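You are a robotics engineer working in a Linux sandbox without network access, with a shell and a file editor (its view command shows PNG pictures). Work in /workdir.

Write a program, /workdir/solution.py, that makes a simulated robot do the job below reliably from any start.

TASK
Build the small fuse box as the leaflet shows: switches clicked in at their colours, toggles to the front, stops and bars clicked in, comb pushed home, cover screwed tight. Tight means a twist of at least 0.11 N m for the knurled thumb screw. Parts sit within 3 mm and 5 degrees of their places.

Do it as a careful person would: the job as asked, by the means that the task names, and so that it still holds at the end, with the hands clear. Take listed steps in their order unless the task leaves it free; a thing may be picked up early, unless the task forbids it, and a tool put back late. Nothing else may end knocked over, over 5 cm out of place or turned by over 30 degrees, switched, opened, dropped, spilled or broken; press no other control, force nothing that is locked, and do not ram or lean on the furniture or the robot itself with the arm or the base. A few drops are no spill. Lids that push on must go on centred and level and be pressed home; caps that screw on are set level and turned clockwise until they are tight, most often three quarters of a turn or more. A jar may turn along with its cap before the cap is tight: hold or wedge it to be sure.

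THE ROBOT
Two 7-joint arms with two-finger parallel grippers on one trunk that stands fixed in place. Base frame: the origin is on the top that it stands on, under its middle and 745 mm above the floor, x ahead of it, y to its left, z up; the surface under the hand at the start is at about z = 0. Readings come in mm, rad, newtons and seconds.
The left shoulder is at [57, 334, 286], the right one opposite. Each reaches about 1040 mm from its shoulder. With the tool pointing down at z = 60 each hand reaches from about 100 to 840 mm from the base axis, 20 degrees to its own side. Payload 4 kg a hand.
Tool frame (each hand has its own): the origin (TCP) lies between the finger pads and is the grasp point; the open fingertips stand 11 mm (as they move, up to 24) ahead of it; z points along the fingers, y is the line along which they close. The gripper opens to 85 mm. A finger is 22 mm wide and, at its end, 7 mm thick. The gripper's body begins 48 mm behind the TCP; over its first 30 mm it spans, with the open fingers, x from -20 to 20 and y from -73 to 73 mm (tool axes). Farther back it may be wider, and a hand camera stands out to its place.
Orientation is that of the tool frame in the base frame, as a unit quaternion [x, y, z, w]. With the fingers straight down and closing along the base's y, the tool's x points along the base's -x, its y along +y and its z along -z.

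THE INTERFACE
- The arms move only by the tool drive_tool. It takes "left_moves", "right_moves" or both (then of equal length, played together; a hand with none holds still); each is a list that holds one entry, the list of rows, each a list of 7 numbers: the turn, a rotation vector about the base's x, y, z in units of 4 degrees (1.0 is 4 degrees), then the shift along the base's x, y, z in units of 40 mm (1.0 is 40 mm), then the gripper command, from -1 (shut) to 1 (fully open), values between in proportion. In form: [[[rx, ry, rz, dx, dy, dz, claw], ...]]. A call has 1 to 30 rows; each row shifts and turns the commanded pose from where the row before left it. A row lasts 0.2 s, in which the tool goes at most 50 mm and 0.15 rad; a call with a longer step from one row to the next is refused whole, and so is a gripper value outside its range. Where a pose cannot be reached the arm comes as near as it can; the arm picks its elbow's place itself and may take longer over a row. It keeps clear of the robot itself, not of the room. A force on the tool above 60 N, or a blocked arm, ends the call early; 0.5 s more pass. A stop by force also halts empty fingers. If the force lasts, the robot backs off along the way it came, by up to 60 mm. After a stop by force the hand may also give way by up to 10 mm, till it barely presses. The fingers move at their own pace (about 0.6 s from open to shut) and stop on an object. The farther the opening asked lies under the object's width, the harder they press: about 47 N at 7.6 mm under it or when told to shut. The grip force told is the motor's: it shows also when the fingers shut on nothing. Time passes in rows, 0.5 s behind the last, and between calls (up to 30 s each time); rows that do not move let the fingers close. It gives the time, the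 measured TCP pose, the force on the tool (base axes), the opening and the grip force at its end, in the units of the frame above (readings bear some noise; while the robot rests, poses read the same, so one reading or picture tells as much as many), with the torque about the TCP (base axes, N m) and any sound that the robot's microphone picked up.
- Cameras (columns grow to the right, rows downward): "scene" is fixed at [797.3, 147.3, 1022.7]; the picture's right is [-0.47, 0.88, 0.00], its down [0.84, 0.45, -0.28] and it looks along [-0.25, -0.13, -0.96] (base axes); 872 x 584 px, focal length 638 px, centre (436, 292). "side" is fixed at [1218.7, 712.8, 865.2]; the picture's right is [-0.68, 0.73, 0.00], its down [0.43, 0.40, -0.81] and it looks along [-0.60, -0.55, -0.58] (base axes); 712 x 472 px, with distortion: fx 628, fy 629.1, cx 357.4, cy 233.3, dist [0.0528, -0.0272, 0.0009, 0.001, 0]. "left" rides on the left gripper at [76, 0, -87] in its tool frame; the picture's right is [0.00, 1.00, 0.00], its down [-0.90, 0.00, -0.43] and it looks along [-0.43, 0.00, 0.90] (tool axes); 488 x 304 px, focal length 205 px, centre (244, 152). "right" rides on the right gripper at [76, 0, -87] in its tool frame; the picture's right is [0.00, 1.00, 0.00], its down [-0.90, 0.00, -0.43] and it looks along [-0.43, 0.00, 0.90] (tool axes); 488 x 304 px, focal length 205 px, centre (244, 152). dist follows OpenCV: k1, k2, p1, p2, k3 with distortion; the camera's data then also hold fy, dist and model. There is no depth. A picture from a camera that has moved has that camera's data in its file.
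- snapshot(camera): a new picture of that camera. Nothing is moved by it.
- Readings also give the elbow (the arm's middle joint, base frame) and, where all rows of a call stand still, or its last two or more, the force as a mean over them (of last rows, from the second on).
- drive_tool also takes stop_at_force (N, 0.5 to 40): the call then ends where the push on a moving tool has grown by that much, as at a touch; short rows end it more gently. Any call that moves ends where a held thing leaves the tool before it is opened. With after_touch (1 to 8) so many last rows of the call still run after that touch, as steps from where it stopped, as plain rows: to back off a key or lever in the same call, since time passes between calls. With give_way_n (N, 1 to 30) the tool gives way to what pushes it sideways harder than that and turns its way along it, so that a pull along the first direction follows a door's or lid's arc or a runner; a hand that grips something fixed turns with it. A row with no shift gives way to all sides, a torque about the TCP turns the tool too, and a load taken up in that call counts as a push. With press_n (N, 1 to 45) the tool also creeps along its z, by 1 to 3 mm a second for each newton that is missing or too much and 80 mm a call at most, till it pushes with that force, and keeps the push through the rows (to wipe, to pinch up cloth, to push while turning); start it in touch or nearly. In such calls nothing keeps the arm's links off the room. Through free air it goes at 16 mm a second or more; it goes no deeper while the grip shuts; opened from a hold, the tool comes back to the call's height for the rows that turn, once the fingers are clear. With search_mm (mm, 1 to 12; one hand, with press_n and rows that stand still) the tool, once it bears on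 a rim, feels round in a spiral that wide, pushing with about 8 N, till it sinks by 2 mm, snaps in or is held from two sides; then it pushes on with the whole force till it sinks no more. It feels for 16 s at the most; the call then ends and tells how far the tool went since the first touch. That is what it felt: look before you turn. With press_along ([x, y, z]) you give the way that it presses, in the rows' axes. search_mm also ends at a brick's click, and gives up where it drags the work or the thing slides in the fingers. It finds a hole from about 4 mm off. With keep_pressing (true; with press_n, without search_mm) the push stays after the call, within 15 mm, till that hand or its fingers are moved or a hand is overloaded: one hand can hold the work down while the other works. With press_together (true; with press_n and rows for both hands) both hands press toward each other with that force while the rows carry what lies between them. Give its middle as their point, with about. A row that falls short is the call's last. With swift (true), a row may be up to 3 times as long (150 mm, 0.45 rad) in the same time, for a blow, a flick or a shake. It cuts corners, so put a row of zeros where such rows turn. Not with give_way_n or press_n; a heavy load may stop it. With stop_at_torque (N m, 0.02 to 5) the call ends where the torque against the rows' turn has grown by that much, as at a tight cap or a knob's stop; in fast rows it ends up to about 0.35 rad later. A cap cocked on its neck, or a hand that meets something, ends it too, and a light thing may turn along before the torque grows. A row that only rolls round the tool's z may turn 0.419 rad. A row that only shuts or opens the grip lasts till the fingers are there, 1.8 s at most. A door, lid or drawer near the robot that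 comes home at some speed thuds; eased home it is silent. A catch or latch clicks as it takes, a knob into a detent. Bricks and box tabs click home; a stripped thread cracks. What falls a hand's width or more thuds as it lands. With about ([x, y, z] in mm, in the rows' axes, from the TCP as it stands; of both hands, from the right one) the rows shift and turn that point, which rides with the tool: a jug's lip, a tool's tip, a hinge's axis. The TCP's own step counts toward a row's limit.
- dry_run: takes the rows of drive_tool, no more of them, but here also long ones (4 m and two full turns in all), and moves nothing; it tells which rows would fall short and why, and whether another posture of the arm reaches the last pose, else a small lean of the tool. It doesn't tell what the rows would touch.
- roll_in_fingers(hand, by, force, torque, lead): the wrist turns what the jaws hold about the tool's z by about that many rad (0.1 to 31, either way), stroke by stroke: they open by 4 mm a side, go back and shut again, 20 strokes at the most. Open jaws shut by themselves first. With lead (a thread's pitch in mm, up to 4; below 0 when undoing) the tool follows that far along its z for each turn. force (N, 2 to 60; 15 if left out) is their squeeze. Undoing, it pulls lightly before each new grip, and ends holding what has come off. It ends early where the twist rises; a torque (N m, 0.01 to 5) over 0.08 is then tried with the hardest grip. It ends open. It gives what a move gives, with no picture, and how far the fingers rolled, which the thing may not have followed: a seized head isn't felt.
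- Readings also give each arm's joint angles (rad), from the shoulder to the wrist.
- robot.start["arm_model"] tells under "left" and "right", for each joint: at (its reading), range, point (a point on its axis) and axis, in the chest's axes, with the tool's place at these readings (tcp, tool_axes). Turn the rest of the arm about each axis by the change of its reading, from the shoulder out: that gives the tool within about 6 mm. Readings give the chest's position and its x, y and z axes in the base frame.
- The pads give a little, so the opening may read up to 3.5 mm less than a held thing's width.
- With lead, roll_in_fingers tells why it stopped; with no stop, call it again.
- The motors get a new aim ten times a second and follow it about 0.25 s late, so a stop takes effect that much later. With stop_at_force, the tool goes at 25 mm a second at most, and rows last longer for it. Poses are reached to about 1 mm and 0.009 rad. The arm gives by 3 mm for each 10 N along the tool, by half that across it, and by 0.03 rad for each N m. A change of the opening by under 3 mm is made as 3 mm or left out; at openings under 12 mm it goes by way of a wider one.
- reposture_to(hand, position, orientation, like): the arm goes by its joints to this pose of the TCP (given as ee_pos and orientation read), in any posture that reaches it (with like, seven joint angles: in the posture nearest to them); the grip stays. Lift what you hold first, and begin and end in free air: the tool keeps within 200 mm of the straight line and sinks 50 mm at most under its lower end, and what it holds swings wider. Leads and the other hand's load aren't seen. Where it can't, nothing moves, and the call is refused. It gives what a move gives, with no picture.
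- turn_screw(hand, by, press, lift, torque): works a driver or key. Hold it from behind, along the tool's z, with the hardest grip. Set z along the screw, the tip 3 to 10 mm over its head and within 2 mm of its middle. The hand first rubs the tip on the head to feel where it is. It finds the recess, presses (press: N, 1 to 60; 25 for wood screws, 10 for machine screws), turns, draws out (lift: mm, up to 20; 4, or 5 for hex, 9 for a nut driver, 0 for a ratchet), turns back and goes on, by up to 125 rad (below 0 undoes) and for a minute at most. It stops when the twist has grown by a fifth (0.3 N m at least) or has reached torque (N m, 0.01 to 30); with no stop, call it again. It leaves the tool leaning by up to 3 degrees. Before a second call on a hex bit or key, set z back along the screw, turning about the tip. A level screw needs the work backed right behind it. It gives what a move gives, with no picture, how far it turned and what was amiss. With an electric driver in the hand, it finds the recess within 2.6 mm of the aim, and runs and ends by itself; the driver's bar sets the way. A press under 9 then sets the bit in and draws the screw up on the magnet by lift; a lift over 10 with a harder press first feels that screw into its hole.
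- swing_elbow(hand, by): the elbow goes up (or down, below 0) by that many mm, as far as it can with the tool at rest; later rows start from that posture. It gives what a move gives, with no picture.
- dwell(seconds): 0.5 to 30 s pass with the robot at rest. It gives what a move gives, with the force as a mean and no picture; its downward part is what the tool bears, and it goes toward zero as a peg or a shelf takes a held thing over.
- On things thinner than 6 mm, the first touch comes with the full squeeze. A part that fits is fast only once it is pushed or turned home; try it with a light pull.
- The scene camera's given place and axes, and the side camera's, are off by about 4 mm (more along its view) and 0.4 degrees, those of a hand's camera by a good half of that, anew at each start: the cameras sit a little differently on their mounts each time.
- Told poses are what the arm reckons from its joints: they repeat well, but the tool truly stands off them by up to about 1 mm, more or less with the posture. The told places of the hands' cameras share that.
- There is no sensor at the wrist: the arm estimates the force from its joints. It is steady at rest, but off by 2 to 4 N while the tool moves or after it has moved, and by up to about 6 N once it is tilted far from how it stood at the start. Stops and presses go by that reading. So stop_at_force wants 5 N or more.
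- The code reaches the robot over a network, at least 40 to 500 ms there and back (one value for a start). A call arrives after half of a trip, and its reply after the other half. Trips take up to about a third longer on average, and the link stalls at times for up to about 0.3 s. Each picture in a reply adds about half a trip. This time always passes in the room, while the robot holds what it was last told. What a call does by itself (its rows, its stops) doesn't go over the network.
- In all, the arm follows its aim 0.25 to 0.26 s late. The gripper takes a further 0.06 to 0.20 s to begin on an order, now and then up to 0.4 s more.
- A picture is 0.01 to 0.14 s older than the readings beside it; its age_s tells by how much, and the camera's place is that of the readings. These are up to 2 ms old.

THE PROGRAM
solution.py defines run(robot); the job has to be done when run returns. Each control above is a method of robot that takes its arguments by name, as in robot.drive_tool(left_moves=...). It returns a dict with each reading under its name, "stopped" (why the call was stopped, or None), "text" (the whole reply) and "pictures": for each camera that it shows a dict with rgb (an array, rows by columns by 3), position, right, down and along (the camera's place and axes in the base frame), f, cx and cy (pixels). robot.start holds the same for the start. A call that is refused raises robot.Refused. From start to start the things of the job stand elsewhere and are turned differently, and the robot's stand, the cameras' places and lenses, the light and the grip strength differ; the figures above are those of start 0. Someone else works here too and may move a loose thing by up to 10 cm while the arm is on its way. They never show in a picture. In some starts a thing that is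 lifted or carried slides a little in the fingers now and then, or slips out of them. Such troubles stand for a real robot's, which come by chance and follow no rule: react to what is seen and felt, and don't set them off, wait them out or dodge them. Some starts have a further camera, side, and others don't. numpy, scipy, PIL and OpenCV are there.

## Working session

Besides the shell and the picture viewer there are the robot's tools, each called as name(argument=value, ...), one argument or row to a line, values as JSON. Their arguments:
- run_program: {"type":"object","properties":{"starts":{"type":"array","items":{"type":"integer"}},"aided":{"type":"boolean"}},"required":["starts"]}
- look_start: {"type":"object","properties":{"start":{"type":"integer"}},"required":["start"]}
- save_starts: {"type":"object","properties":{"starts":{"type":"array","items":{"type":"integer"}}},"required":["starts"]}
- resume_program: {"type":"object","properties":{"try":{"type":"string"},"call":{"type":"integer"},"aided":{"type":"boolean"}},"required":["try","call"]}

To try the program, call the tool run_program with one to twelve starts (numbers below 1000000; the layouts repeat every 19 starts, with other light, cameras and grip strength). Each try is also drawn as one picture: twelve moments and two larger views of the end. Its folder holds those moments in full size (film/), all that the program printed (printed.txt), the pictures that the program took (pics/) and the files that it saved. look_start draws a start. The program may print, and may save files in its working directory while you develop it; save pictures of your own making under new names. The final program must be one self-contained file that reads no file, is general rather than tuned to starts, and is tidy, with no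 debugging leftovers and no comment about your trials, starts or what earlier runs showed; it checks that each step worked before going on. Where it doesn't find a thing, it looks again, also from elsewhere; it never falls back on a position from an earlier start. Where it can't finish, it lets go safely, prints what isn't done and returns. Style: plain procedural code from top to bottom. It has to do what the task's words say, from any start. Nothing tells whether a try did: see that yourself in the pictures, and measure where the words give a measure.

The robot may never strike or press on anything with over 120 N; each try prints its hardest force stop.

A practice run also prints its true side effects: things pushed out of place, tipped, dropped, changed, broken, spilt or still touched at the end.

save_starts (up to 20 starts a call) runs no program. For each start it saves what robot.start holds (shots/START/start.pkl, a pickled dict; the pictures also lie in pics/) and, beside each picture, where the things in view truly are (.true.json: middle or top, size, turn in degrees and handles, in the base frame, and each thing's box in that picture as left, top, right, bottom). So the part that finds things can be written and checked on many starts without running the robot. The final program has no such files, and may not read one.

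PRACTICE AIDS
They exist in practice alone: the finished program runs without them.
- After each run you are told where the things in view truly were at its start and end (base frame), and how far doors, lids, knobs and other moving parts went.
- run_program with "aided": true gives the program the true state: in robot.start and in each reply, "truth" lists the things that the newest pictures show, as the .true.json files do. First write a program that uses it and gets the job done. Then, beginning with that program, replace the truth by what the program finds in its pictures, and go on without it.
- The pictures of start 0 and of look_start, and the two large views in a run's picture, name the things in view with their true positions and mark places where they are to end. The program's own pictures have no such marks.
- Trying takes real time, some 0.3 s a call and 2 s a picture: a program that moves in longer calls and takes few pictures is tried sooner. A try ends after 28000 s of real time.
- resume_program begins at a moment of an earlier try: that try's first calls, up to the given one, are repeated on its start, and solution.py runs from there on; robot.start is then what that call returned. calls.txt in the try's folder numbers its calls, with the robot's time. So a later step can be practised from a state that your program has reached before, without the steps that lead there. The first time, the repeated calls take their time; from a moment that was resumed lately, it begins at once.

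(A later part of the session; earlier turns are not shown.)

```bash
cd /workdir && cat src/30_shapes.py src/35_parts.py
```

```text
# ---------------------------------------------------------------- shapes made of blocks

MAP_ORIGIN = np.array([200, 900])


def block(colour, x, y, z, frame=None, is_round=False):
    """A box between the given bounds, or the upright cylinder that fills them."""
    bounds = np.array([x, y, z], float)
    pose = shift(*bounds.mean(axis=1))
    return (pose if frame is None else frame @ pose), np.abs(bounds[:, 1] - bounds[:, 0]) / 2, is_round, colour


def disc(colour, x, y, radius, z, frame=None):
    return block(colour, (x - radius, x + radius), (y - radius, y + radius), z, frame, True)


def span(middle, width):
    return middle - width / 2, middle + width / 2


def shape_of(blocks):
    poses, halves, rounds, colours = zip(*blocks)
    return SimpleNamespace(poses=np.array(poses), halves=np.array(halves), rounds=np.array(rounds),
                           colours=np.array([COLOURS.index(colour) for colour in colours]))


def joined(items):
    """One shape in the base frame from (shape, pose) pairs."""
    return SimpleNamespace(poses=np.concatenate([pose @ shape.poses for shape, pose in items]),
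                           halves=np.concatenate([shape.halves for shape, _ in items]),
                           rounds=np.concatenate([shape.rounds for shape, _ in items]),
                           colours=np.concatenate([shape.colours for shape, _ in items]))


def cast(shape, eye, rays):
    """Distance, block number (-1 for none) and surface normal of what each unit ray hits first."""
    offsets = shape.poses[:, :3, 3] - eye
    aside = (offsets ** 2).sum(axis=1)[:, None] - (offsets @ rays.T) ** 2
    blocks, numbers = np.nonzero(aside < (shape.halves ** 2).sum(axis=1)[:, None])
    axes, halves, rounds = shape.poses[blocks, :3, :3], shape.halves[blocks], shape.rounds[blocks]
    start = np.einsum("bi,bij->bj", -offsets, shape.poses[:, :3, :3])[blocks]
    way = np.einsum("pi,pij->pj", rays[numbers], axes) + 1e-12
    enter = (-np.sign(way) * halves - start) / way
    leave = (np.sign(way) * halves - start) / way
    flat = (way[:, :2] ** 2).sum(axis=1)
    nearest = -(start[:, :2] * way[:, :2]).sum(axis=1) / flat
    chord = nearest ** 2 - ((start[:, :2] ** 2).sum(axis=1) - halves[:, 0] ** 2) / flat
    chord = np.sign(chord) * np.sqrt(np.abs(chord))
    enter[rounds, :2], leave[rounds, :2] = (nearest - chord)[rounds, None], (nearest + chord)[rounds, None]
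    depth = enter.max(axis=1)
    hits = np.flatnonzero((depth < leave.min(axis=1)) & (depth > 0))
    hits = hits[np.argsort(-depth[hits])]
    side = enter[hits].argmax(axis=1)
    facing = -np.eye(3)[side] * np.sign(way[hits])
    curved = rounds[hits] & (side < 2)
    facing[curved] = unit((start[hits] + way[hits] * depth[hits, None])[curved] * [1, 1, 0])
    distance, found, normals = np.full(len(rays), 1e6), np.full(len(rays), -1), np.zeros((len(rays), 3))
    distance[numbers[hits]], found[numbers[hits]] = depth[hits], blocks[hits]
    normals[numbers[hits]] = np.einsum("pij,pj->pi", axes[hits], facing)
    return distance, found, normals


def spread(length, spacing):
    """Evenly spread places between -1 and 1 on a stretch of this length."""
    count = max(1, int(round(length / spacing)))
    return (np.arange(count) + 0.5) * 2 / count - 1


def edge_points(shape, eye, spacing):
    """Points on all edges and outlines of the blocks, seen or not: places, directions, block numbers."""
    places, directions, numbers = [], [], []
    for number, (pose, half, is_round) in enumerate(zip(shape.poses, shape.halves, shape.rounds)):
        lines, points, tangents = [], [], []
        if is_round:
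            angles = np.pi * spread(max(2 * np.pi * half[0], 8 * spacing), spacing)
            ring = np.c_[np.cos(angles), np.sin(angles), 0 * angles]
            for level in (1, -1) if half[2] > 0.5 else (1,):
                points.append((ring + [0, 0, level]) * half)
                tangents.append(np.cross([0, 0, 1], ring))
            seen_from = apply(inverse(pose), eye)
            aside = np.arccos(min(1, half[0] / np.hypot(*seen_from[:2])))
            for angle in np.radians(heading(seen_from)) + np.array([aside, -aside]):
                lines.append((2, np.array([np.cos(angle), np.sin(angle), 0])))
        else:
            signs = [(1, -1) if size > 0.5 else (1,) for size in half]
            lines = [(axis, np.roll([0, a, b], axis)) for axis in range(3)
                     for a in signs[(axis + 1) % 3] for b in signs[(axis + 2) % 3]]
        for axis, corner in lines:
            if half[axis] > 0.4 * spacing:
                along = spread(2 * half[axis], spacing)[:, None] * np.eye(3)[axis]
                points.append((corner + along) * half)
                tangents.append(0 * along + np.eye(3)[axis])
        if points:
            places.append(apply(pose, np.concatenate(points)))
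            directions.append(np.concatenate(tangents) @ pose[:3, :3].T)
            numbers.append(np.full(len(places[-1]), number))
    return np.concatenate(places), np.concatenate(directions), np.concatenate(numbers)


def surface_points(shape, count):
    """About so many points spread over the outside: places, normals, the area each stands for, colours."""
    faces = []
    for pose, half, is_round, colour in zip(shape.poses, shape.halves, shape.rounds, shape.colours):
        for axis in (2,) if is_round else range(3):
            area = (np.pi if is_round else 4) * half.prod() / half[axis]
            faces += [(area, pose, half, is_round, colour, axis, side) for side in (1, -1)]
        if is_round:
            faces.append((4 * np.pi * half[0] * half[2], pose, half, True, colour, 0, 0))
    share, columns = sum(face[0] for face in faces) / count, []
    for area, pose, half, is_round, colour, axis, side in faces:
        if area < 0.1 * share:
            continue
        number = int(area / share) + 1
        even, mixed = spread(number, 1), (np.arange(number) * 1.236068 + 1) % 2 - 1
        if is_round:
            ring = np.c_[np.cos(np.pi * mixed), np.sin(np.pi * mixed), 0 * even]
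            normals = 0 * ring + [0, 0, side] if side else ring
            points = normals + (ring * np.sqrt((even[:, None] + 1) / 2) if side else np.outer(even, [0, 0, 1]))
        else:
            normals = np.tile(side * np.eye(3)[axis], (number, 1))
            points = normals.copy()
            points[:, [k for k in np.argsort(-half) if k != axis]] = np.c_[even, mixed]
        columns.append((apply(pose, points * half), normals @ pose[:3, :3].T, np.full(number, area / number),
                        np.full(number, colour)))
    places, normals, areas, colours = map(np.concatenate, zip(*columns))
    outside = ~within(shape, places + 0.05 * normals)
    return SimpleNamespace(places=places[outside], normals=normals[outside], areas=areas[outside],
                           colours=colours[outside])


def within(shape, points, margin=0.0):
    """Which points lie in the shape, or no farther than the margin from it."""
    local = np.abs((points - shape.poses[:, None, :3, 3]) @ shape.poses[:, :3, :3])
    local[shape.rounds, :, 0] = np.linalg.norm(local[shape.rounds, :, :2], axis=2)
    return (local < shape.halves[:, None] + margin).all(axis=2).any(axis=0)


def corners(shape):
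    signs = np.indices((2, 2, 2)).reshape(3, -1).T * 2 - 1
    return np.concatenate([apply(pose, signs * half) for pose, half in zip(shape.poses, shape.halves)])


def outline_points(shape, spacing):
    """Points that stand for the shape when it is tested for room."""
    edges = edge_points(shape, np.array([1e4, 0, 0]), spacing)[0]
    return np.r_[edges, surface_points(shape, len(edges) // 2).places]


def height_map(items, margin=0):
    """How high the (shape, pose) pairs stand at each square millimetre, widened by the margin."""
    image = np.zeros((1800, 1400), np.float32)
    shape = joined(items)
    outlines = corners(shape).reshape(-1, 8, 3)
    for number in np.flatnonzero(shape.rounds & (shape.poses[:, 2, 2] > 0.99)):
        ring = [about_z(45 * corner)[:3, 0] * 1.05 + [0, 0, 1] for corner in range(8)]
        outlines[number] = apply(shape.poses[number], ring * shape.halves[number])
    for outline in outlines[np.argsort(outlines[:, :, 2].max(axis=1))]:
        hull = cv2.convexHull(np.int32(16 * (outline[:, :2] + MAP_ORIGIN)))
        cv2.fillConvexPoly(image, hull, outline[:, 2].max(), shift=4)
    return cv2.dilate(image, cv2.getStructuringElement(cv2.MORPH_ELLIPSE, (2 * margin + 1, 2 * margin + 1)))


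def height_at(image, points):
    columns, rows = np.int32(points[:, :2] + MAP_ORIGIN + 0.5).T
    return image.take(rows * image.shape[1] + columns, mode="clip")


def clearance(image, points):
    """How far the points stay over a height map."""
    return (points[:, 2] - height_at(image, points)).min()
# ---------------------------------------------------------------- the kit (mm; y to the back, z up from the foot)

TABLE_TOP, MAT_TOP, PAD_TOP = 5.0, 9.0, 11.0
MAT_X, MAT_Y = 420.0, 155.0
PLATE_TOP, RAIL_TOP, RAIL_Y = 22.0, 29.5, 5.0
POST_X, POST_TOP = 113.2, 69.0
POCKET_X, POCKET_Y = 50.0, 76.0
RIB_TOP, COMB_X, COMB_Y, COMB_PUSH = 37.0, 27.0, -38.0, 20.0
NOTCH, SHOULDER, NOSE_TOP = 5.5, 44.0, 66.0
COVER_TOP, HANDLE_Y = 50.5, -39.0
COVER_DROP, SCREW_DROP, THREAD, FIRST_TURN = 20.0, 6.8, 5.2, 30
SWITCH_ROW = [("red", 36), ("dark", 36), ("orange", 18), ("yellow", 18), ("yellow", 18), ("orange", 18),
              ("purple", 18), ("purple", 18)]
SWITCH_X = np.cumsum([width for _, width in SWITCH_ROW]) - [width / 2 for _, width in SWITCH_ROW] - 90


def switch_blocks(colour, width):
    side, top = span(0, width - 0.4), span(NOSE_TOP, 0.4)
    blocks = [block("grey", side, (-42.5, 42.5), (NOTCH, SHOULDER)),
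              block("grey", side, (-42.5, -18.2), (0, NOTCH + 1)),
              block("grey", side, (18.2, 42.5), (0, NOTCH + 1)),
              block("grey", side, (-22.5, 22.5), (SHOULDER - 1, NOSE_TOP)),
              block(colour, span(0, width - 2.6), (10.2, 21.1), top),
              block("dark", span(0, width - 4.6), (-16.9, -0.9), top),
              block(colour, span(0, width - 5), (-15.8, -9.4), (NOSE_TOP, 74)),
              block(colour, span(0, width - 2.6), span(-22.5, 0.4), (48.6, 64.7))]
    for x in np.arange(9 - width / 2, width / 2, 18):
        for end in (1, -1):
            blocks.append(disc("slate", x, 33.1 * end, 3.3, span(SHOULDER, 0.2)))
            blocks.append(block("dark", span(x, 9), span(42.5 * end, 0.2), (17.4, 23.5)))
    return blocks


def stop_blocks():
    side = span(0, 7.8)
    return [block("slate", side, (-24, 24), (NOTCH, 34)),
            block("slate", side, (-24, -18.2), (0, NOTCH + 1)), block("slate", side, (18.2, 24), (0, NOTCH + 1))]


def bar_blocks(colour):
    return [block(colour, (-40, 40), (-7, 7), (0, 12)), block("brass", span(0, 74), span(0, 7.8), (11, 21.6))]


def comb_blocks():
    return [block("slate", span(0, 131.6), (-11.5, 0.2), (0, 13.6)),
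            block("copper", span(0, 127), (-4.3, -0.4), span(13.6, 0.6)),
            *[block("copper", span(18 * tooth, 4.3), (-1, 11.4), (6, 7.5)) for tooth in range(-3, 4)]]


def screw_blocks():
    return [disc("dark", 0, 0, 10.4, (16, 26)), disc("dark", 0, 0, 6, (12, 17)), disc("slate", 0, 0, 2.5, (0, 13))]


def holder_blocks():
    return [block("wood", (-12, 12), (-12, 12), (0, 11.8)), disc("dark", 0, 0, 2.8, span(11.8, 0.2))]


def cover_blocks():
    lid, wall, paint = (COVER_TOP - 2.5, COVER_TOP), (0, COVER_TOP), span(COVER_TOP, 0.2)
    blocks = [block("white", (-125, 125), (-95, RAIL_Y - 23.3), lid),
              block("white", (-125, 125), (RAIL_Y + 23.3, 95), lid),
              block("white", span(0, 59.5), span(HANDLE_Y, 11.5), (COVER_TOP - 1, 68)),
              block("yellow", (-96.2, -74.3), (-70.8, -51.4), paint)]
    for end in (1, -1):
        blocks += [block("white", (90.4 * end, 125 * end), (-95, 95), lid),
                   block("white", (122.5 * end, 125 * end), (-95, 95), wall),
                   block("white", (-125, 125), (92.5 * end, 95 * end), wall),
                   disc("dark", POST_X * end, RAIL_Y, 3.1, paint)]
    return blocks


def base_blocks():
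    paint, rim = span(PLATE_TOP, 0.2), (PLATE_TOP, 26.4)
    blocks = [block("wood", (-130, 130), (-99, 99), (0, 16.2)),
              block("white", span(0, 250.2), span(0, 190.2), (15, PLATE_TOP)),
              block("steel", span(0, 204.7), span(RAIL_Y, 34.9), (RAIL_TOP - 1.2, RAIL_TOP))]
    blocks += [block(colour, span(x, width - 3.4), (52.9, 59.3), paint)
               for x, (colour, width) in zip(SWITCH_X, SWITCH_ROW)]
    blocks += [block("dark", span(25 * slot, 13.7), span(RAIL_Y, 4.6), span(RAIL_TOP, 0.2))
               for slot in np.arange(-3.5, 4)]
    blocks += [block("white", span(x, 5.7), (-89, -39.5), (PLATE_TOP, RIB_TOP)) for x in (-35, 18, 71)]
    for colour, end in (("blue", -1), ("green", 1)):
        pocket = shift(POCKET_X * end, POCKET_Y)
        guide = shift(COMB_X + 68.5 * end, -39.6) @ about_z(4.7 * end)
        blocks += [block(colour, (-41, 41), (-8, 8), span(PLATE_TOP, 0.6), pocket),
                   block("white", span(0, 3.3), (-35.4, 0), (PLATE_TOP, 44.5), guide),
                   disc("white", POST_X * end, RAIL_Y, 5.9, (PLATE_TOP, POST_TOP)),
                   disc("brass", POST_X * end, RAIL_Y, 3.4, span(POST_TOP, 0.2))]
        for side in (1, -1):
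            blocks += [block(colour, (-43.5, 43.5), (7.6 * side, 10.3 * side), rim, pocket),
                       block(colour, (40.8 * side, 43.5 * side), (-10.3, 10.3), rim, pocket),
                       disc("steel", 108.2 * end, 77.2 * side, 3.7, span(PLATE_TOP, 0.6))]
    return blocks


def bench_blocks():
    """The mat, its pad and label, and the table top round it."""
    return [block("mat", (-MAT_X, MAT_X), (-MAT_Y, MAT_Y), (0, 4)), block("pad", (-135, 135), (-100, 115), (3, 6)),
            block("mask", (-414, -320), (-154, -133), (3, 4.2)),
            block("table", (-MAT_X - 30, MAT_X + 30), (-MAT_Y - 25, MAT_Y + 25), (-0.5, 0))]


def leaflet_blocks():
    """The room behind the mat in which the leaflet leans, in steps; and the floor that shows in front of the table."""
    return [block("mask", (-260, 260), (MAT_Y + 12 + 0.58 * height, MAT_Y + 200), (height, height + 15))
            for height in range(0, 270, 15)] + [block("mask", (-900, 900), (-900, -MAT_Y - 30), (-1, 0))]


def fingertip(width):
    """How far the fingertips stand ahead of the TCP at this opening."""
    return np.sqrt(57.4 ** 2 - (width / 2 - 5.5) ** 2) - 32.8


def gripper_blocks(width, colour="dark"):
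    """The hand in its tool frame."""
    tip, inner = fingertip(width), width / 2
    knuckle = np.array([65 + 0.12 * width, -66 - 0.3 * width])
    blocks = [block(colour, (-20, 20), (-42, 42), (-105, -48))]
    for side in (about_z(0), about_z(180)):
        blocks += [block(colour, (-11, 11), (inner, inner + 7), (tip - 37, tip), side),
                   block(colour, (-9, 9), (inner + 6, inner + 13), (tip - 40, tip - 6), side),
                   block(colour, (-14, 14), (inner + 3, inner + 21), (tip - 52, tip - 36), side)]
        for start, end, across in (([inner + 25, tip - 44], knuckle - [7, 0], 14), ([inner + 8, tip - 46], [13, -80], 20)):
            way = np.subtract(end, start)
            link = side @ shift(0, *start) @ about_x(heading(way))
            blocks.append(block(colour, (-across, across), (-3, np.hypot(*way)), (-7, 7), link))
    return blocks


def wrist_blocks():
    """What stands behind the hand: the wrist, a plug and the camera."""
    return [disc("dark", 0, 0, 45, (-330, -102)), block("dark", (-56, -30), (-18, 18), (-124, -86)),
            block("dark", (35, 100), (-21, 21), (-128, -86))]


def arm_blocks(hand):
    """An arm as it stands, roughly, in the base frame."""
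    pose, points, _ = chain(hand, joints(hand))
    ends, blocks = [*points[1::2], pose[:3, 3]], []
    for start, end in zip(ends, ends[1:]):
        way = end - start
        frame = shift(*start) @ about_z(heading(way)) @ about_y(heading([way[2], np.hypot(*way[:2])]))
        blocks.append(disc("mask", 0, 0, 70, (-50, np.linalg.norm(way) + 30), frame))
    return blocks


def grips_at(place, closing, width, leans, seats=(), depth=8.0):
    """Ways to hold a thing with the fingertips down to this place, closing along this heading.

    The hand leans about that heading, either way; from the side it reaches so deep beyond the place.
    With the leans named in seats, the thing can be put into its seat.
    """
    grips = []
    for lean in sorted({side * lean for lean in leans for side in (1, -1)}):
        sine, cosine = np.sin(np.radians(lean)), np.cos(np.radians(lean))
        tips = shift(np.sign(lean) * (11 * abs(cosine) - depth) * (abs(lean) >= 30), 0, 11 * abs(sine)) @ about_y(lean)
        pose = shift(*place) @ about_z(closing - 90) @ tips @ POINT_DOWN @ shift(z=-fingertip(width))
        grips += [SimpleNamespace(pose=pose @ about_z(flip), width=width, seats=abs(lean) in seats) for flip in (0, 180)]
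    return grips


def kind_of(blocks, rests=(), period=360, step=4.0, points=700, grips=()):
    """A kind of thing: its shape, the ways it can rest (as poses of its middle), and the ways to hold it.

    Upright, it looks the same after a turn by the period. It is searched for at the given step.
    """
    shape = shape_of(blocks)
    low, high = corners(shape).min(axis=0), corners(shape).max(axis=0)
    middle = (low + high) / 2
    rests = [shift(z=np.abs(rest[2, :3]) @ (high - middle)) @ rest for rest in [np.eye(4), *rests]]
    surface = surface_points(shape, points)
    surface.areas *= np.where(np.isin(surface.colours, [COLOURS.index(colour) for colour, _ in SWITCH_ROW]), 2.5, 1)
    return SimpleNamespace(blocks=blocks, shape=shape, middle=middle, size=high - low, rests=rests, period=period,
                           step=step, surface=surface, grips=grips, big=high[0] - low[0] > 200,
                           outline=outline_points(shape, step))


def built_kind(blocks):
    """The base with what is built on it; what lies hidden under something is left out of its looks."""
    kind = kind_of(blocks, [], 360, 10.0, 4000)
    tops = height_at(height_map([(kind.shape, np.eye(4))]), kind.surface.places + 2 * kind.surface.normals)
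    kind.surface = SimpleNamespace(**{key: column[kind.surface.places[:, 2] > tops - 1]
                                      for key, column in vars(kind.surface).items()})
    return kind


def switch_kind(colour, width):
    grips = grips_at((0, 0, SHOULDER + 2.5), 90, 45, LEANS, [0], 7.2) + grips_at((0, 0, 30), 0, width - 0.4, LEANS)
    for aside in (4, -4) if width < 22 else ():
        grips += grips_at((aside, 0, SHOULDER + 2.5), 90, 45, [0], [0])
    return kind_of(switch_blocks(colour, width), [about_y(90), about_y(-90), about_x(90), about_x(-90)], grips=grips)


def stop_kind():
    grips = grips_at((0, 0, 14), 0, 7.8, LEANS + STEEP) + grips_at((0, 0, 6), 90, 48, LEANS[1:] + STEEP, depth=2.7)
    for aside in (9, -9):
        grips += grips_at((aside, 0, 17), 90, 48, [0], [0])
    return kind_of(stop_blocks(), [about_y(90), about_x(90), about_x(180)], 180, 3.0, grips=grips)


def bar_kind(colour):
    grips = grips_at((0, 0, 13), 90, 7.8, LEANS[:3], [0]) + grips_at((0, 0, 1.3), 0, 80, LEANS + STEEP, depth=5.7)
    return kind_of(bar_blocks(colour), [about_x(90), about_x(180)], 180, grips=grips)


def comb_kind():
    return kind_of(comb_blocks(), [about_x(90), about_x(180)], grips=grips_at((0, -5.6, 8.5), 90, 11.8, LEANS[:3], [0]))


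def cover_kind():
    grips = grips_at((0, HANDLE_Y + 3, COVER_TOP + 1.5), 0, 59.5, LEANS[:3], [0])
    for grip in grips:
        grip.seats &= grip.pose[1, 0] > 0  # only from this side does the camera see through the window
    grips += grips_at((0, HANDLE_Y, COVER_TOP + 1.5), 90, 11.5, LEANS[:3])
    return kind_of(cover_blocks(), [], 360, 10.0, 3000, grips)


def screw_kind():
    grips = grips_at((0, 0, 13), 0, 22, LEANS[:2], LEANS) + grips_at((0, 0, 9.5), 0, 22, LEANS[2:], LEANS[:6], 9)
    for lean in (122, 128, 135):
        sine, cosine = np.sin(np.radians(lean)), np.cos(np.radians(lean))
        grips += grips_at((0, 0, 25 - 22 * sine), 0, 22, [lean], depth=-22 * cosine - 2)
    return kind_of(screw_blocks(), [about_x(90), about_x(180)], FIRST_TURN, 3.0, 400, grips)


LEANS, STEEP = [0, 20, 30, 38, 45, 52, 70, 90], [110, 122, 135]
WRIST_OUTLINE = outline_points(shape_of(wrist_blocks()), 8)
LEAFLET, PEDESTAL = shape_of(leaflet_blocks()), shape_of([disc("mask", 0, 0, 47, (0, 400))])
KINDS = {"bench": kind_of(bench_blocks(), [], 180, 16.0, 5000), "base": kind_of(base_blocks(), [], 360, 10.0, 3000),
         "holder": kind_of(holder_blocks(), [], 90, 3.0, 400), "end stop": stop_kind(), "blue bar": bar_kind("blue"),
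         "green bar": bar_kind("green"), "comb": comb_kind(), "cover": cover_kind(), "screw": screw_kind(),
         **{colour + " switch": switch_kind(colour, width) for colour, width in SWITCH_ROW}}
```

```bash
cd /workdir && cat src/40_pictures.py
```

```text
# ---------------------------------------------------------------- pictures

TOPPLED = 0.4


def picture_of(data, camera):
    """A picture with its camera's pose as told, and the parts of the robot that stand in its way."""
    axes = Rotation.from_matrix(np.c_[data["right"], data["down"], data["along"]]).as_matrix()
    rgb = np.asarray(data["rgb"], np.float32)
    picture = SimpleNamespace(camera=camera, told=pose_of(axes, data["position"]), focal=data["f"],
                              centre=np.array([data["cx"], data["cy"]]), size=np.array(rgb.shape[1::-1]),
                              rgb=cv2.GaussianBlur(rgb, (0, 0), 0.6), hand=[], misfit=None)
    if camera in HANDS:
        picture.hand = [(shape_of(gripper_blocks(opening(camera), "mask")), tool(camera))]
    else:
        picture.hand = [(shape_of(arm_blocks(hand)), np.eye(4)) for hand in HANDS]
    return picture


def look(camera):
    data = command("snapshot", camera=camera)["pictures"][camera]
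    dump(camera, data)  #DBG
    return picture_of(data, camera)


def camera_pose(picture):
    return picture.told @ state.mount[picture.camera]


def project(picture, points):
    local = apply(inverse(camera_pose(picture)), points)
    return picture.centre + picture.focal * local[:, :2] / np.maximum(local[:, 2:], 1)


def cast_pixels(picture, shape, pixels):
    """Distance, block number and tone number of what the shape shows at these pixels."""
    pose = camera_pose(picture)
    rays = unit(np.c_[(pixels - picture.centre) / picture.focal, np.ones(len(pixels))]) @ pose[:3, :3].T
    parts = [cast(shape, pose[:3, 3], part) for part in np.array_split(rays, len(rays) // 5000 + 1)]
    distance, blocks, normals = [np.concatenate(column) for column in zip(*parts)]
    return distance, blocks, np.where(blocks < 0, TABLE, shape.colours[blocks] + len(COLOURS) * (normals[:, 2] < 0.5))


def tones_of(rgb):
    """Logarithmic brightness, red over green and green over blue."""
    red, green, blue = np.moveaxis(np.log(rgb + 6), -1, 0)
    return np.stack([(red + green + blue) / 3, red - green, green - blue], axis=-1)


def balance(picture, mat_tones):
    """Work out how badly each tone fits each pixel (0 to 100), given how the mat looks in this picture."""
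    tones = (tones_of(picture.rgb) - np.float32(mat_tones)).reshape(-1, 3).T.copy()
    misses = ((((tones - row[:3, None]) / row[3:, None]) ** 2).sum(axis=0) for row in TONES)
    picture.misfit = np.array([np.int8(100 * miss / (miss + 7)) for miss in misses])
    state.mat_tones[picture.camera] = mat_tones


def expect(picture, items, afresh=True):
    """Take the items as known: note how far away they are at each pixel, and how badly they fit it."""
    rows, columns = np.mgrid[1:picture.size[1]:2, 1:picture.size[0]:2]
    distance, _, tones = [image.reshape(rows.shape).repeat(2, axis=0).repeat(2, axis=1).ravel() for image in
                          cast_pixels(picture, joined(items + picture.hand), np.c_[columns.ravel(), rows.ravel()])]
    if picture.misfit is None:
        bare, usual = tones_of(picture.rgb.reshape(-1, 3)[tones == MAT][::7]), state.mat_tones.get(picture.camera)
        if usual is not None:
            bare = bare[(np.abs(bare - usual) < [0.6, 0.1, 0.1]).all(axis=1)]
        balance(picture, np.median(bare, axis=0) if len(bare) > 200 or usual is None else usual)
    known = picture.misfit[tones, np.arange(len(tones))].clip(0, 70) * (tones % len(COLOURS) != MASK)
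    ground = tones % len(COLOURS) <= TABLE
    known[ground] = np.minimum(known, picture.misfit[:TABLE + 1].min(axis=0) + 15)[ground]
    if not afresh:
        known, distance = np.where(distance < picture.distance, known, picture.known), \
            np.minimum(distance, picture.distance)
    picture.known, picture.distance = known, np.float32(distance)


def support(picture, surface, poses, every=1):
    """For each pose: how many more pixels are explained with a thing there, and how many it fills."""
    places, normals, areas, colours = [column[::every] for column in vars(surface).values()]
    places, normals = np.float32(np.c_[places, np.ones(len(places))].T), np.float32(normals.T)
    (width, height), (middle_x, middle_y) = picture.size.tolist(), picture.centre.tolist()
    explained, filled = [], []
    for part in np.array_split(poses, len(poses) * len(areas) // 50000 + 1):
        local = np.float32(inverse(camera_pose(picture))[:3] @ part)
        x, y, z = [np.ascontiguousarray(local[:, axis]) @ places for axis in range(3)]
        eyes = -np.einsum("nij,ni->nj", local[:, :, :3], local[:, :, 3])
        facing = np.maximum(eyes @ normals - (places[:3] * normals).sum(axis=0), 0)
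        scale = np.float32(picture.focal) / np.maximum(z, 20)
        column, row = np.int32(x * scale + middle_x), np.int32(y * scale + middle_y)
        seen = (column > 0) & (column < width) & (row > 0) & (row < height)
        pixel = (row * width + column) * seen
        seen &= x * x + y * y + z * z < (picture.distance.take(pixel) + 1.5) ** 2
        tones = colours + len(COLOURS) * (np.float32(part[:, 2, :3]) @ normals < 0.5)
        gain = picture.known.take(pixel) - picture.misfit.take(tones * (width * height) + pixel)
        weight = facing * seen * (scale * scale * scale) * np.float32(areas * every / picture.focal)
        explained.append((weight * gain).sum(axis=1) / 100)
        filled.append(weight.sum(axis=1))
    return np.concatenate(explained), np.concatenate(filled)


def merit(pictures, kind, poses, every=1):
    """What a thing explains at each pose, counting more where it stands upright and explains most of what it fills."""
    explained, filled = np.sum([support(picture, kind.surface, poses, every) for picture in pictures], axis=0)
    upright = (poses[:, 2, 2] > 0.9) | (len(pictures) > 1)
    return explained * (explained / (filled + 30)) ** 2 * np.where(upright, 1, TOPPLED)


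def moved_about(poses, offsets, angles):
    """Every pose turned about its own upright by each angle and shifted by each offset."""
    turns = np.array([about_z(angle)[:3, :3] for angle in angles])
    result = np.tile(np.float32(poses)[:, None, None], (1, len(angles), len(offsets), 1, 1))
    result[..., :3, :3] = turns[None, :, None] @ result[..., :3, :3]
    result[..., :offsets.shape[1], 3] += offsets
    return result.reshape(-1, 4, 4)


def grid(half_x, half_y, step):
    axes = [np.arange(-int(half / step), int(half / step) + 1) * step for half in (half_x, half_y)]
    return np.stack(np.meshgrid(*axes), axis=-1).reshape(-1, 2)


def polish(picture, kind, pose):
    """The best pose near this one on the same ground, with its merit."""
    for part in (1, 0.5, 0.5, 0.5, 0.25, 0.25, 0.12):
        step = kind.step * part
        poses = moved_about([pose @ shift(*kind.middle)], grid(step, step, step), np.array([0, -8, 8]) * part)
        poses = poses @ shift(*-kind.middle)
        merits = merit([picture], kind, poses)
        pose = poses[merits.argmax()]
    return merits.max(), pose_of(turn(turn_vector(pose)), pose[:3, 3])


def guesses(picture, kind, spots):
    """Poses worth a closer look for a kind of thing that rests with its middle over one of the spots."""
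    kept = []
    for rest in kind.rests:
        for part in np.array_split(spots, len(spots) // 500 + 1):
            angles = np.arange(0, kind.period if abs(rest[2, 2]) > 0.9 else 360, 12)
            poses = moved_about([rest], part, angles) @ np.float32(shift(*-kind.middle))
            explained, filled = support(picture, kind.surface, poses, len(kind.surface.areas) // 60)
            kept.append(poses[explained > -0.05 * filled])
    return np.concatenate(kept)


def alike(poses, pose, kind):
    """Which poses differ little from this one."""
    near = np.linalg.norm((poses - pose)[:, :3] @ np.r_[kind.middle, 1], axis=1) < 2.5 * kind.step
    return near & (np.abs(poses - pose)[:, :3, :3].max(axis=(1, 2)) < 0.8)


def best_guess(picture, kind, poses, count=4):
    """Polish the best few different poses; gives the merit and pose of the winner."""
    poses = poses[np.argsort(-merit([picture], kind, poses))]
    found = []
    while len(poses) and len(found) < count:
        found.append(polish(picture, kind, poses[0]))
        poses = poses[~alike(poses, poses[0], kind)]
    return max(found, key=lambda pair: pair[0], default=(0.0, None))


def visible_edges(picture, shape, pose, others):
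    """Edge points of a shape that the picture should show: places, pixels, directions across them, tone steps."""
    scene, eye = joined([(shape, pose)] + others + picture.hand), camera_pose(picture)[:3, 3]
    spacing = max(2.5 * np.linalg.norm(pose[:3, 3] - eye) / picture.focal, shape.halves.max() / 30)
    places, directions, blocks = edge_points(joined([(shape, pose)]), eye, spacing)
    pixels = project(picture, places)
    inside = ((pixels > 5) & (pixels < picture.size - 5)).all(axis=1)
    places, directions, blocks, pixels = places[inside], directions[inside], blocks[inside], pixels[inside]
    across = unit(project(picture, places + 0.1 * directions) - pixels) @ [[0, 1], [-1, 0]]
    near = [cast_pixels(picture, scene, pixels + side * across) for side in (-0.05, 0.05)]
    keep = np.abs(np.minimum(near[0][0], near[1][0]) - np.linalg.norm(places - eye, axis=1)) < 0.6
    keep &= (near[0][1] == blocks) | (near[1][1] == blocks)
    places, pixels, across = places[keep], pixels[keep], across[keep]
    first, second = [cast_pixels(picture, scene, pixels + side * across)[2] for side in (-1.2, 1.2)]
    keep = (first != second) & (first % len(COLOURS) != MASK) & (second % len(COLOURS) != MASK)
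    return places[keep], pixels[keep], across[keep], (TONES[second] - TONES[first])[keep, :3]


def edge_offsets(picture, pixels, across, expected, reach):
    """How far across each expected edge the picture shows one, and how clearly (0 to 1)."""
    steps = np.arange(-reach - 1, reach + 1.01, 0.5)
    lines = pixels[:, None] + steps[:, None] * across[:, None] - 0.5
    along = (across @ [[0, 1], [-1, 0]])[:, None]
    profile = sum(cv2.remap(picture.rgb, np.float32(lines + aside * along), None, cv2.INTER_CUBIC,
                            borderMode=cv2.BORDER_REPLICATE) for aside in (-1, 0, 1)).clip(0) / 3
    slope = np.linalg.norm(profile[:, 2:] - profile[:, :-2], axis=2)
    tones = tones_of(profile)
    change = (tones[:, 2:] - tones[:, :-2]) * [1, 2, 2]
    agreement = (unit(change) * unit(expected * [1, 2, 2])[:, None]).sum(axis=2)
    clarity = np.clip(np.linalg.norm(change, axis=2) / 0.2 - 0.15, 0, 1) * np.clip(0.5 + 0.7 * agreement, 0, 1)
    clarity = clarity[:, 1:-1] * (slope[:, 1:-1] >= slope[:, 2:]) * (slope[:, 1:-1] > slope[:, :-2])
    best = (clarity * np.exp(-(steps[2:-2] / reach) ** 2)).argmax(axis=1)
    rows = np.arange(len(best))
    before, peak, after = [slope[rows, best + k] for k in range(3)]
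    between_steps = np.clip(0.25 * (before - after) / (before - 2 * peak + after - 1e-6), -0.25, 0.25)
    return steps[best + 2] + between_steps, clarity[rows, best]


def nudge(values):
    """A small shift (mm) and turn (degrees) as a pose."""
    return pose_of(turn(np.radians(values[3:])), values[:3])


def fit(pictures, shape, start, slack, others, mount_slack=None, reaches=(6, 4, 3, 2, 1.5, 1.5), pivot=np.eye(4)):
    """Fit a shape's edges to pictures of one camera; with mount_slack the camera's mount is fitted as well.

    The slack says how far the pose may shift and turn in the pivot's axes (given in the shape's frame).
    Gives the pose and the share of its edges that the pictures show.
    """
    camera, values = pictures[0].camera, np.zeros(12)
    mount, spreads = state.mount[camera], np.r_[slack, np.full(6, 1e-4) if mount_slack is None else mount_slack]
    pose, share = start, 0.0
    for reach in reaches:
        columns = []
        for picture in pictures:
            places, pixels, across, expected = visible_edges(picture, shape, pose, others)
            if len(places) < 8:
                continue
            changes = [frame @ nudge(sign * 0.01 * small) @ inverse(frame)
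                       for frame, sign in ((pose @ pivot, 1), (camera_pose(picture), -1)) for small in np.eye(6)]
            slopes = [((project(picture, apply(change, places)) - pixels) * across).sum(axis=1) / 0.01
                      for change in changes]
            columns.append((np.transpose(slopes), *edge_offsets(picture, pixels, across, expected, reach)))
        if not columns:
            return start, 0.0
        slopes, offsets, clarity = map(np.concatenate, zip(*columns))
        step = np.zeros(12)
        for _ in range(6):
            weights = clarity / (1 + ((offsets - slopes @ step) / (0.3 * reach)) ** 2) / reach ** 2
            step = np.linalg.solve(slopes.T @ (slopes * weights[:, None]) + np.diag(spreads ** -2.0),
                                   slopes.T @ (weights * offsets) - values / spreads ** 2)
        values += step
        pose, state.mount[camera] = start @ pivot @ nudge(values[:6]) @ inverse(pivot), mount @ nudge(values[6:])
        share = np.mean((clarity > 0.15) & (np.abs(offsets - slopes @ step) < 0.9))
    return pose, share
```

```bash
cd /workdir && cat src/45_finding.py
```

```text
# ---------------------------------------------------------------- finding things

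LEAST_LIKENESS, LEAST_SHARE, SURE_SHARE = 0.1, 0.5, 0.6
SLIM = 5e4  # mm3 of the box round a thing
ANY_WAY_UP = [pose_of(matrix) for matrix in Rotation.random(1200, 0).as_matrix()]


def items_of(things):
    return [(thing.kind.shape, thing.pose) for thing in things if thing.pose is not None]


def surroundings(*left_out):
    """All that is known to stand on the table, as (shape, pose) pairs."""
    things = [thing for thing in state.things if not any(thing is one for one in left_out)]
    pedestals = [(PEDESTAL, shift(*state.arms[hand].shoulder[:2])) for hand in HANDS]
    return items_of(things) + [(KINDS["bench"].shape, state.bench), (LEAFLET, state.bench)] + pedestals


def middle_of(thing):
    return apply(thing.pose, thing.kind.middle)


def likeness(picture, kind, pose):
    """The share of its pixels that a thing at this pose explains."""
    explained, filled = support(picture, kind.surface, pose[None])
    return explained[0] / (filled[0] + 30)


def is_buried(kind, pose):
    """Whether much of a thing at this pose would be inside the base and what is built on it."""
    points, base = apply(pose, kind.outline), items_of([state.base])
    return bool(base) and np.mean(points[:, 2] < height_at(height_map(base), points) - 3) > 0.4


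def find_bench(picture):
    """The mat's pose, with y towards the leaflet behind it; None where the picture shows no mat."""
    tones = tones_of(picture.rgb[::3, ::3]).reshape(-1, 3)
    low, high = np.percentile(tones[:, 0], [90, 97])
    balance(picture, np.median(tones[(tones[:, 0] >= low) & (tones[:, 0] <= high)], axis=0) - [0.86, -0.18, -0.18])
    contrast = (picture.misfit[TABLE] - picture.misfit[MAT]) // 4
    picture.misfit[:] = picture.known = 0 * contrast
    picture.misfit[MAT], picture.misfit[TABLE] = -contrast, 4 * contrast
    picture.distance = np.full(len(contrast), 1e4, np.float32)
    kind = KINDS["bench"]
    spots = np.c_[grid(250, 300, 12) + [450, 0]] @ np.eye(2, 3) + [0, 0, TABLE_TOP]
    poses = moved_about([np.eye(4)], spots, np.arange(0, 180, 5))
    pose = best_guess(picture, kind, poses[np.argsort(-merit([picture], kind, poses, 16))[:1000]])[1]
    found, picture.misfit = likeness(picture, kind, pose), None
    if found < 0.03:
        return None
    pose = pose if pose[:3, 1] @ pose[:3, 3] < 0 else pose @ about_z(180)
    return fit([picture], shape_of(bench_blocks()[:1]), pose, [10, 10, 0.1, 0.01, 0.01, 2], [], reaches=(8, 6, 4, 2))[0]


def lose(thing):
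    """Give up a thing's pose, but remember where it was."""
    if thing.pose is not None:
        thing.last, thing.former = middle_of(thing), [thing.pose]
    thing.pose, thing.views = None, []


def shown(picture, kind, points, size):
    """Round each point: the share of pixels that nothing known explains and that have the colours of this kind."""
    pixels = project(picture, points).astype(int)
    inside = ((pixels >= 0) & (pixels < picture.size)).all(axis=1)
    blur = int(size * picture.focal / np.linalg.norm(points.mean(axis=0) - picture.told[:3, 3])) + 3
    tones = np.unique(kind.shape.colours)
    image = picture.known - picture.misfit[np.r_[tones, tones + len(COLOURS)]].min(axis=0) > 10
    image = cv2.blur(np.float32(image).reshape(picture.size[::-1]), (blur, blur))
    return image[(pixels * inside[:, None])[:, 1], (pixels * inside[:, None])[:, 0]] * inside


def promising(picture, kind, places):
    """Spots for a thing to rest on, among these places on the mat or table, where the picture shows its colours."""
    floors = surroundings(*[thing for thing in state.things if kind.big or not thing.kind.big])
    spots = np.c_[places, np.maximum(height_at(height_map(floors), places), TABLE_TOP)]
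    return spots[(shown(picture, kind, spots + [0, 0, kind.size.min() / 2], kind.size.min()) > 0.3)
                 & (spots[:, 2] < PAD_TOP + 1)]


def refine(picture, thing, pose):
    """Fit a resting thing to the picture's edges, from this guess. Gives the pose and the share of edges seen.

    A thing that lies askew is fitted together with its earlier views.
    """
    level, others = inverse(pose) @ shift(*apply(pose, thing.kind.middle)), surroundings(thing)
    if thing.views and np.abs(pose[2, :3]).max() < 0.99999:
        pose = fit([picture, *thing.views], thing.kind.shape, pose, [2] * 6, others, None, (3, 2, 1.5), level)[0]
        return pose, fit([picture], thing.kind.shape, pose, [0.5] * 6, others, None, (2, 1.5), level)[1]
    return fit([picture], thing.kind.shape, pose, [5, 5, 0.3, 0.2, 0.2, 6], others, pivot=level,
               reaches=(6, 4, 3, 2, 1.5, 1.5) if picture.camera in HANDS else (3, 2, 1.5))


def untwisted(kind, pose):
    """The pose of a round thing with its x axis level; that of any other thing as it is."""
    axis = pose[:3, 2]
    across = unit(np.cross(axis, [0, 0, 1] if abs(axis[2]) < 0.99 else [0, 1, 0]))
    return pose_of(np.c_[across, np.cross(axis, across), axis], pose[:3, 3]) if kind.period < 90 else pose


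def shows_shank(picture, kind, pose):
    """Whether this would be an upright screw, though something bright stands in the middle of its dark head."""
    if kind is not KINDS["screw"] or pose[2, 2] < 0.9:
        return False
    places = grid(8, 8, 0.5)
    pixels = project(picture, apply(pose @ shift(z=kind.size[2]), places[np.hypot(*places.T) < 8] @ np.eye(2, 3)))
    columns, rows = pixels.astype(int).clip(0, picture.size - 1).T
    usual, brightest = np.percentile(tones_of(picture.rgb[rows, columns])[:, 0], [30, 97])
    return brightest - usual > 0.35


def refine_each_rest(picture, thing, pose, poses):
    """Refine a guess and its rivals among the poses, which rest otherwise in the same place; gives the best."""
    kind, rivals = thing.kind, [pose]
    poses = poses[np.linalg.norm((poses - pose)[:, :2] @ np.r_[kind.middle, 1], axis=1) < 25]
    for rest in kind.rests if picture.camera in HANDS else ():
        if rest[2, :3] @ pose[2, :3] < 0.9:
            rivals.append(best_guess(picture, kind, poses[poses[:, 2, :3] @ rest[2, :3] > 0.9][:100], 2)[1])
    fits = [refine(picture, thing, rival) for rival in rivals if rival is not None]
    scores = [share + likeness(picture, kind, pose) - 0.5 * shows_shank(picture, kind, pose) for pose, share in fits]
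    if len(fits) > 1: log("  rests", *[f"{pose[2, :3].round().astype(int)}:{share:.2f}/{score:.2f}" for (pose, share), score in zip(fits, scores)])  #DBG
    return fits[np.argmax(scores) if max(scores) > scores[0] + 0.07 else 0]


def spot(picture, things, region):
    """Search a region (its pose, half length and half width) for these things, the clearest first."""
    frame, half_x, half_y = region
    waiting = {thing.name: [one for one in things if one.name == thing.name] for thing in things}
    poses, best, misses = {}, {}, 0
    for name, (thing, *_) in waiting.items():
        places = grid(half_x, half_y, thing.kind.step) @ frame[:2, :2].T + frame[:2, 3]
        poses[name], best[name] = guesses(picture, thing.kind, promising(picture, thing.kind, places)), (np.inf, None, False)
    while best and misses < 4 + len(things):
        name = max(best, key=lambda key: best[key][0])
        thing, (_, pose, fresh) = waiting[name][0], best[name]
        if not fresh:
            merits = merit([picture], thing.kind, poses[name], 4)
            poses[name] = poses[name][np.argsort(-merits)[:(merits > 0).sum()]]
            best[name] = (*best_guess(picture, thing.kind, poses[name][:300]), True)
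            continue
        if pose is None or likeness(picture, thing.kind, pose) < LEAST_LIKENESS:
            del best[name]
            continue
        fitted, share = refine_each_rest(picture, thing, pose, poses[name])
        if name != "holder" and (share < 0.7 or picture.camera in HANDS): log("  spot", picture.camera, name, apply(fitted, thing.kind.middle), heading(fitted[:3, 0]), "up", fitted[2, 2], "share", share, "like", likeness(picture, thing.kind, pose))  #DBG
        if share > LEAST_SHARE and not is_buried(thing.kind, fitted):
            waiting[name].pop(0).pose = fitted
            expect(picture, items_of([thing]), afresh=False)
        else:
            distance = picture.distance
            expect(picture, [(thing.kind.shape, pose)], afresh=False)
            picture.distance, misses = distance, misses + 1
        best = {key: (*value[:2], False) for key, value in best.items() if waiting[key]}


def spot_missing(picture, volumes=(1e6, SLIM, 1e4, 0)):
    """Search the mat and its borders for the things that have no pose, in groups of falling volume."""
    expect(picture, surroundings())
    for most, least in zip((np.inf, *volumes), volumes):
        things = [thing for thing in state.things if thing.pose is None and least < thing.kind.size.prod() <= most]
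        spot(picture, things, (state.bench, MAT_X + 90, MAT_Y + 30))


def heights_over(ground, outline, poses):
    """For each pose, how far the outline stays over the ground."""
    points = np.float32(outline) @ poses[:, :3, :3].transpose(0, 2, 1) + poses[:, None, :3, 3]
    return (points[..., 2] - height_at(ground, points.reshape(-1, 3)).reshape(points.shape[:2])).min(axis=1)


def tumbled_guesses(pictures, kind, place, ground):
    """Poses, any way up, of a thing's middle near this place where all pictures show its colours."""
    places = grid(170, 170, 1.5 * kind.step) + place[:2]
    floor = np.maximum(height_at(cv2.erode(ground, np.ones((15, 15), np.uint8)), places), TABLE_TOP)
    points = np.concatenate([np.c_[places, floor + height] for height in
                             np.arange(kind.size.min() / 2, kind.size.max() / 2 + 25, 1.5 * kind.step)])
    scores = sum(np.sqrt(shown(picture, kind, points, size)) for picture in pictures for size in np.sort(kind.size)[1:])
    middles = []
    for _ in range(10):
        middles.append(points[scores.argmax()])
        scores[np.linalg.norm(points - middles[-1], axis=1) < 0.3 * kind.size.max()] = 0
    turns = [about_z(angle) @ placed(rest, 0) for rest in kind.rests for angle in range(0, 360, 10)]
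    return moved_about([*turns, *ANY_WAY_UP], np.array(middles), [0])


def climb(pictures, kind, poses, ground):
    """From these poses of a thing's middle, the few different ones that fit pictures and ground best."""
    random, back, outline = np.random.default_rng(0), np.float32(shift(*-kind.middle)), kind.outline[::3]

    def worth(tried, every):
        resting = np.exp(-(heights_over(ground, outline, tried @ back) / 5) ** 2) if every < 8 else 1
        return merit(pictures, kind, tried @ back, every) * (0.5 + 0.5 * resting)

    poses = poses[np.argsort(-worth(poses, len(kind.surface.areas) // 60 + 8))[:600]]
    for count, every, scales in ((40, 5, np.linspace(1, 0.3, 14)), (6, 1, np.linspace(0.5, 0.1, 14))):
        waiting, poses = poses[np.argsort(-worth(poses, every))], []
        while len(waiting) and len(poses) < count:
            poses.append(waiting[0])
            waiting = waiting[(np.abs(waiting - waiting[0]) > [0.35, 0.35, 0.35, 3 * kind.step]).any(axis=(1, 2))]
        poses = np.array(poses)
        for scale in scales:
            steps = random.normal(size=(24, 6)) * scale * np.r_[0, np.ones(23)][:, None]
            tried = np.repeat(poses[:, None], 24, axis=1)
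            tried[..., :3, :3] = Rotation.from_rotvec(0.17 * steps[:, 3:]).as_matrix() @ tried[..., :3, :3]
            tried[..., :3, 3] += kind.step * steps[:, :3]
            best = worth(tried.reshape(-1, 4, 4), every).reshape(-1, 24).argmax(axis=1)
            poses = tried[np.arange(len(poses)), best]
    return [pose_of(turn(turn_vector(pose)), pose[:3, 3]) @ shift(*-kind.middle) for pose in poses]


def rolled(kind, pose):
    """The pose rolled about the thing's length in eighths of a turn, and the same end for end."""
    length, across = np.eye(3)[np.argsort(-kind.size)[:2]]
    return [pose @ shift(*kind.middle) @ pose_of(turn(np.pi * end * across) @ turn(np.pi * eighth / 4 * length))
            @ shift(*-kind.middle) for end in (0, 1) for eighth in range(8)]


def laid_flat(kind, pose):
    """The pose set level on the mat or table, where it is nearly that; else the pose as it is."""
    axis, middle = np.abs(pose[2, :3]).argmax(), apply(pose, kind.middle)
    if abs(pose[2, axis]) < 0.996 or apply(pose, kind.outline)[:, 2].min() > PAD_TOP + 2:
        return pose
    pose = pose_of(turn(np.cross(pose[:3, axis], [0, 0, pose[2, axis]])) @ pose[:3, :3], middle) @ shift(*-kind.middle)
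    floor = max(TABLE_TOP, height_at(height_map([(KINDS["bench"].shape, state.bench)]), middle[None])[0])
    return shift(z=floor - apply(pose, kind.outline)[:, 2].min()) @ pose


def spot_tumbled(pictures, thing, place):
    """Search round a place, in pictures from several sides, for a thing that may lie any way up and on anything."""
    kind, others = thing.kind, surroundings(thing)
    ground = height_map(others)

    def fitted(guess):
        pose, share = fit(pictures, kind.shape, guess, [3, 3, 3, 6, 6, 6], others, pivot=shift(*kind.middle))
        like = np.mean([likeness(picture, kind, pose) for picture in pictures])
        if share > 0.45: log("  tumbled", thing.name, apply(pose, kind.middle), "z row", pose[2, :3] * 10, "share", share, "like", like, "over", clearance(ground, apply(pose, kind.outline)))  #DBG
        return (share + like) * (like > 0 and not is_buried(kind, pose)), share, pose

    tried = climb(pictures, kind, tumbled_guesses(pictures, kind, place, ground), ground)
    worth, share, pose = max(map(fitted, tried + thing.former), key=lambda found: found[0])
    if share < 0.85:
        worth, share, pose = max(map(fitted, rolled(kind, pose)), key=lambda found: found[0])
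    if worth > 0 and share > LEAST_SHARE:
        thing.pose, thing.views = laid_flat(kind, untwisted(kind, pose)), pictures
        for picture in pictures:
            expect(picture, items_of([thing]), afresh=False)


def locate(hand, thing):
    """Find a thing with a hand's camera: where it is thought to be, or else round about."""
    picture, frame = look(hand), shift(*middle_of(thing))
    if thing.views:
        thing.pose, share = refine(picture, thing, thing.pose)
        log("  askew", middle_of(thing), "share", share)  #DBG
        if share > SURE_SHARE:
            return True
    lose(thing)
    expect(picture, surroundings())
    for reach in (5 * thing.kind.step, 130):
        if thing.pose is None:
            spot(picture, [thing], (frame, reach, reach))
    if thing.name == "screw":
        spot(picture, [one for one in state.things if one.name == "holder" and one.pose is None], (frame, 90, 90))
    return thing.pose is not None


def likely_changes(picture, pads):
    """The few slides and swings about the pads that would best explain how the held thing looks."""
    thing, found = state.held, []
    changes = np.array([shift(x, 0, z) @ pads @ about_y(angle) @ inverse(pads)
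                        for x in range(-9, 10, 3) for z in range(-3, 19, 3) for angle in np.arange(-60, 61, 2.5)])
    changes = changes[np.argsort(-support(picture, thing.kind.surface, tool(thing.hand) @ changes @ thing.taken, 3)[0])]
    while len(found) < 4:
        found.append(changes[0])
        changes = changes[(np.abs(changes @ pads - changes[0] @ pads) > [0.15, 0.15, 0.15, 4]).any(axis=(1, 2))]
    return found


def check_hold(picture):
    """Measure how the held thing sits, as it may slide or swing in the fingers.

    False where it isn't seen, or where it has slid and is too slim for one camera to tell which way.
    """
    thing, here, pads = state.held, tool(state.held.hand), shift(z=fingertip(state.held.grip.width) - 8)
    others, taken = [item for item in surroundings() if item[0] is not LEAFLET], here @ thing.taken

    def fitted(change, slack):
        guess = here @ change @ thing.taken
        pivot = inverse(guess) @ here @ pads
        return fit([picture], thing.kind.shape, guess, slack, others, None, (3, 2, 1.5, 1.5), pivot)

    firm, share = fitted(np.eye(4), [0.4, 0.7, 0.7, 0.25, 0.3, 0.3])
    fits = [(firm, share + 0.17)]
    if share < 0.7:
        expect(picture, others)
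        slides = [shift(z=z) for z in (0, 3, 6, 10, 14)] + [shift(x=x) for x in (-6, -3, 3, 6)]
        fits += [fitted(change, [1.5, 0.7, 1.5, 0.25, 3, 0.3]) for change in slides + likely_changes(picture, pads)]
    pose, share = max(fits, key=lambda pair: pair[1] - 0.004 * sum(gap_between(pair[0], taken)))
    rows = [project(picture, apply(place, thing.kind.outline))[:, 1] for place in (pose, taken)]
    slim, slid = thing.kind.size.prod() < SLIM, np.median(np.abs(rows[0] - rows[1])) > 3
    change = inverse(here) @ pose @ inverse(thing.taken)  #DBG
    log("  hold", change[:3, 3], np.degrees(turn_vector(change)), "share", share, "firm", fits[0][1] - 0.17, "px", np.median(np.abs(rows[0] - rows[1])), "SLID" * int(slid), "w", opening(thing.hand))  #DBG
    if share > LEAST_SHARE:
        thing.hold = inverse(here) @ (firm if slim and not slid else pose)
    return share > LEAST_SHARE and not (slim and slid)


def check_base(picture):
    """Measure afresh where the base stands with all that is built on it."""
    base, before = state.base, state.base.pose
    if state.held:
        picture.hand.append((state.held.kind.shape, tool(state.held.hand) @ state.held.hold))
    level = shift(*before[:2, 3], PAD_TOP) @ about_z(heading(before[:3, 0]))
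    pose, share = fit([picture], base.kind.shape, level, [4, 4, 0.8, 0.2, 0.2, 3], surroundings(base))
    change = inverse(before) @ pose  #DBG
    log("  base", change[:3, 3], np.degrees(turn_vector(change)), "share", share)  #DBG
    base.pose = pose if share > SURE_SHARE else None
    if base.pose is None:
        expect(picture, surroundings())
        spot(picture, [base], (level, 120, 120))
    found = base.pose is not None
    base.pose = base.pose if found else before
    return found
```

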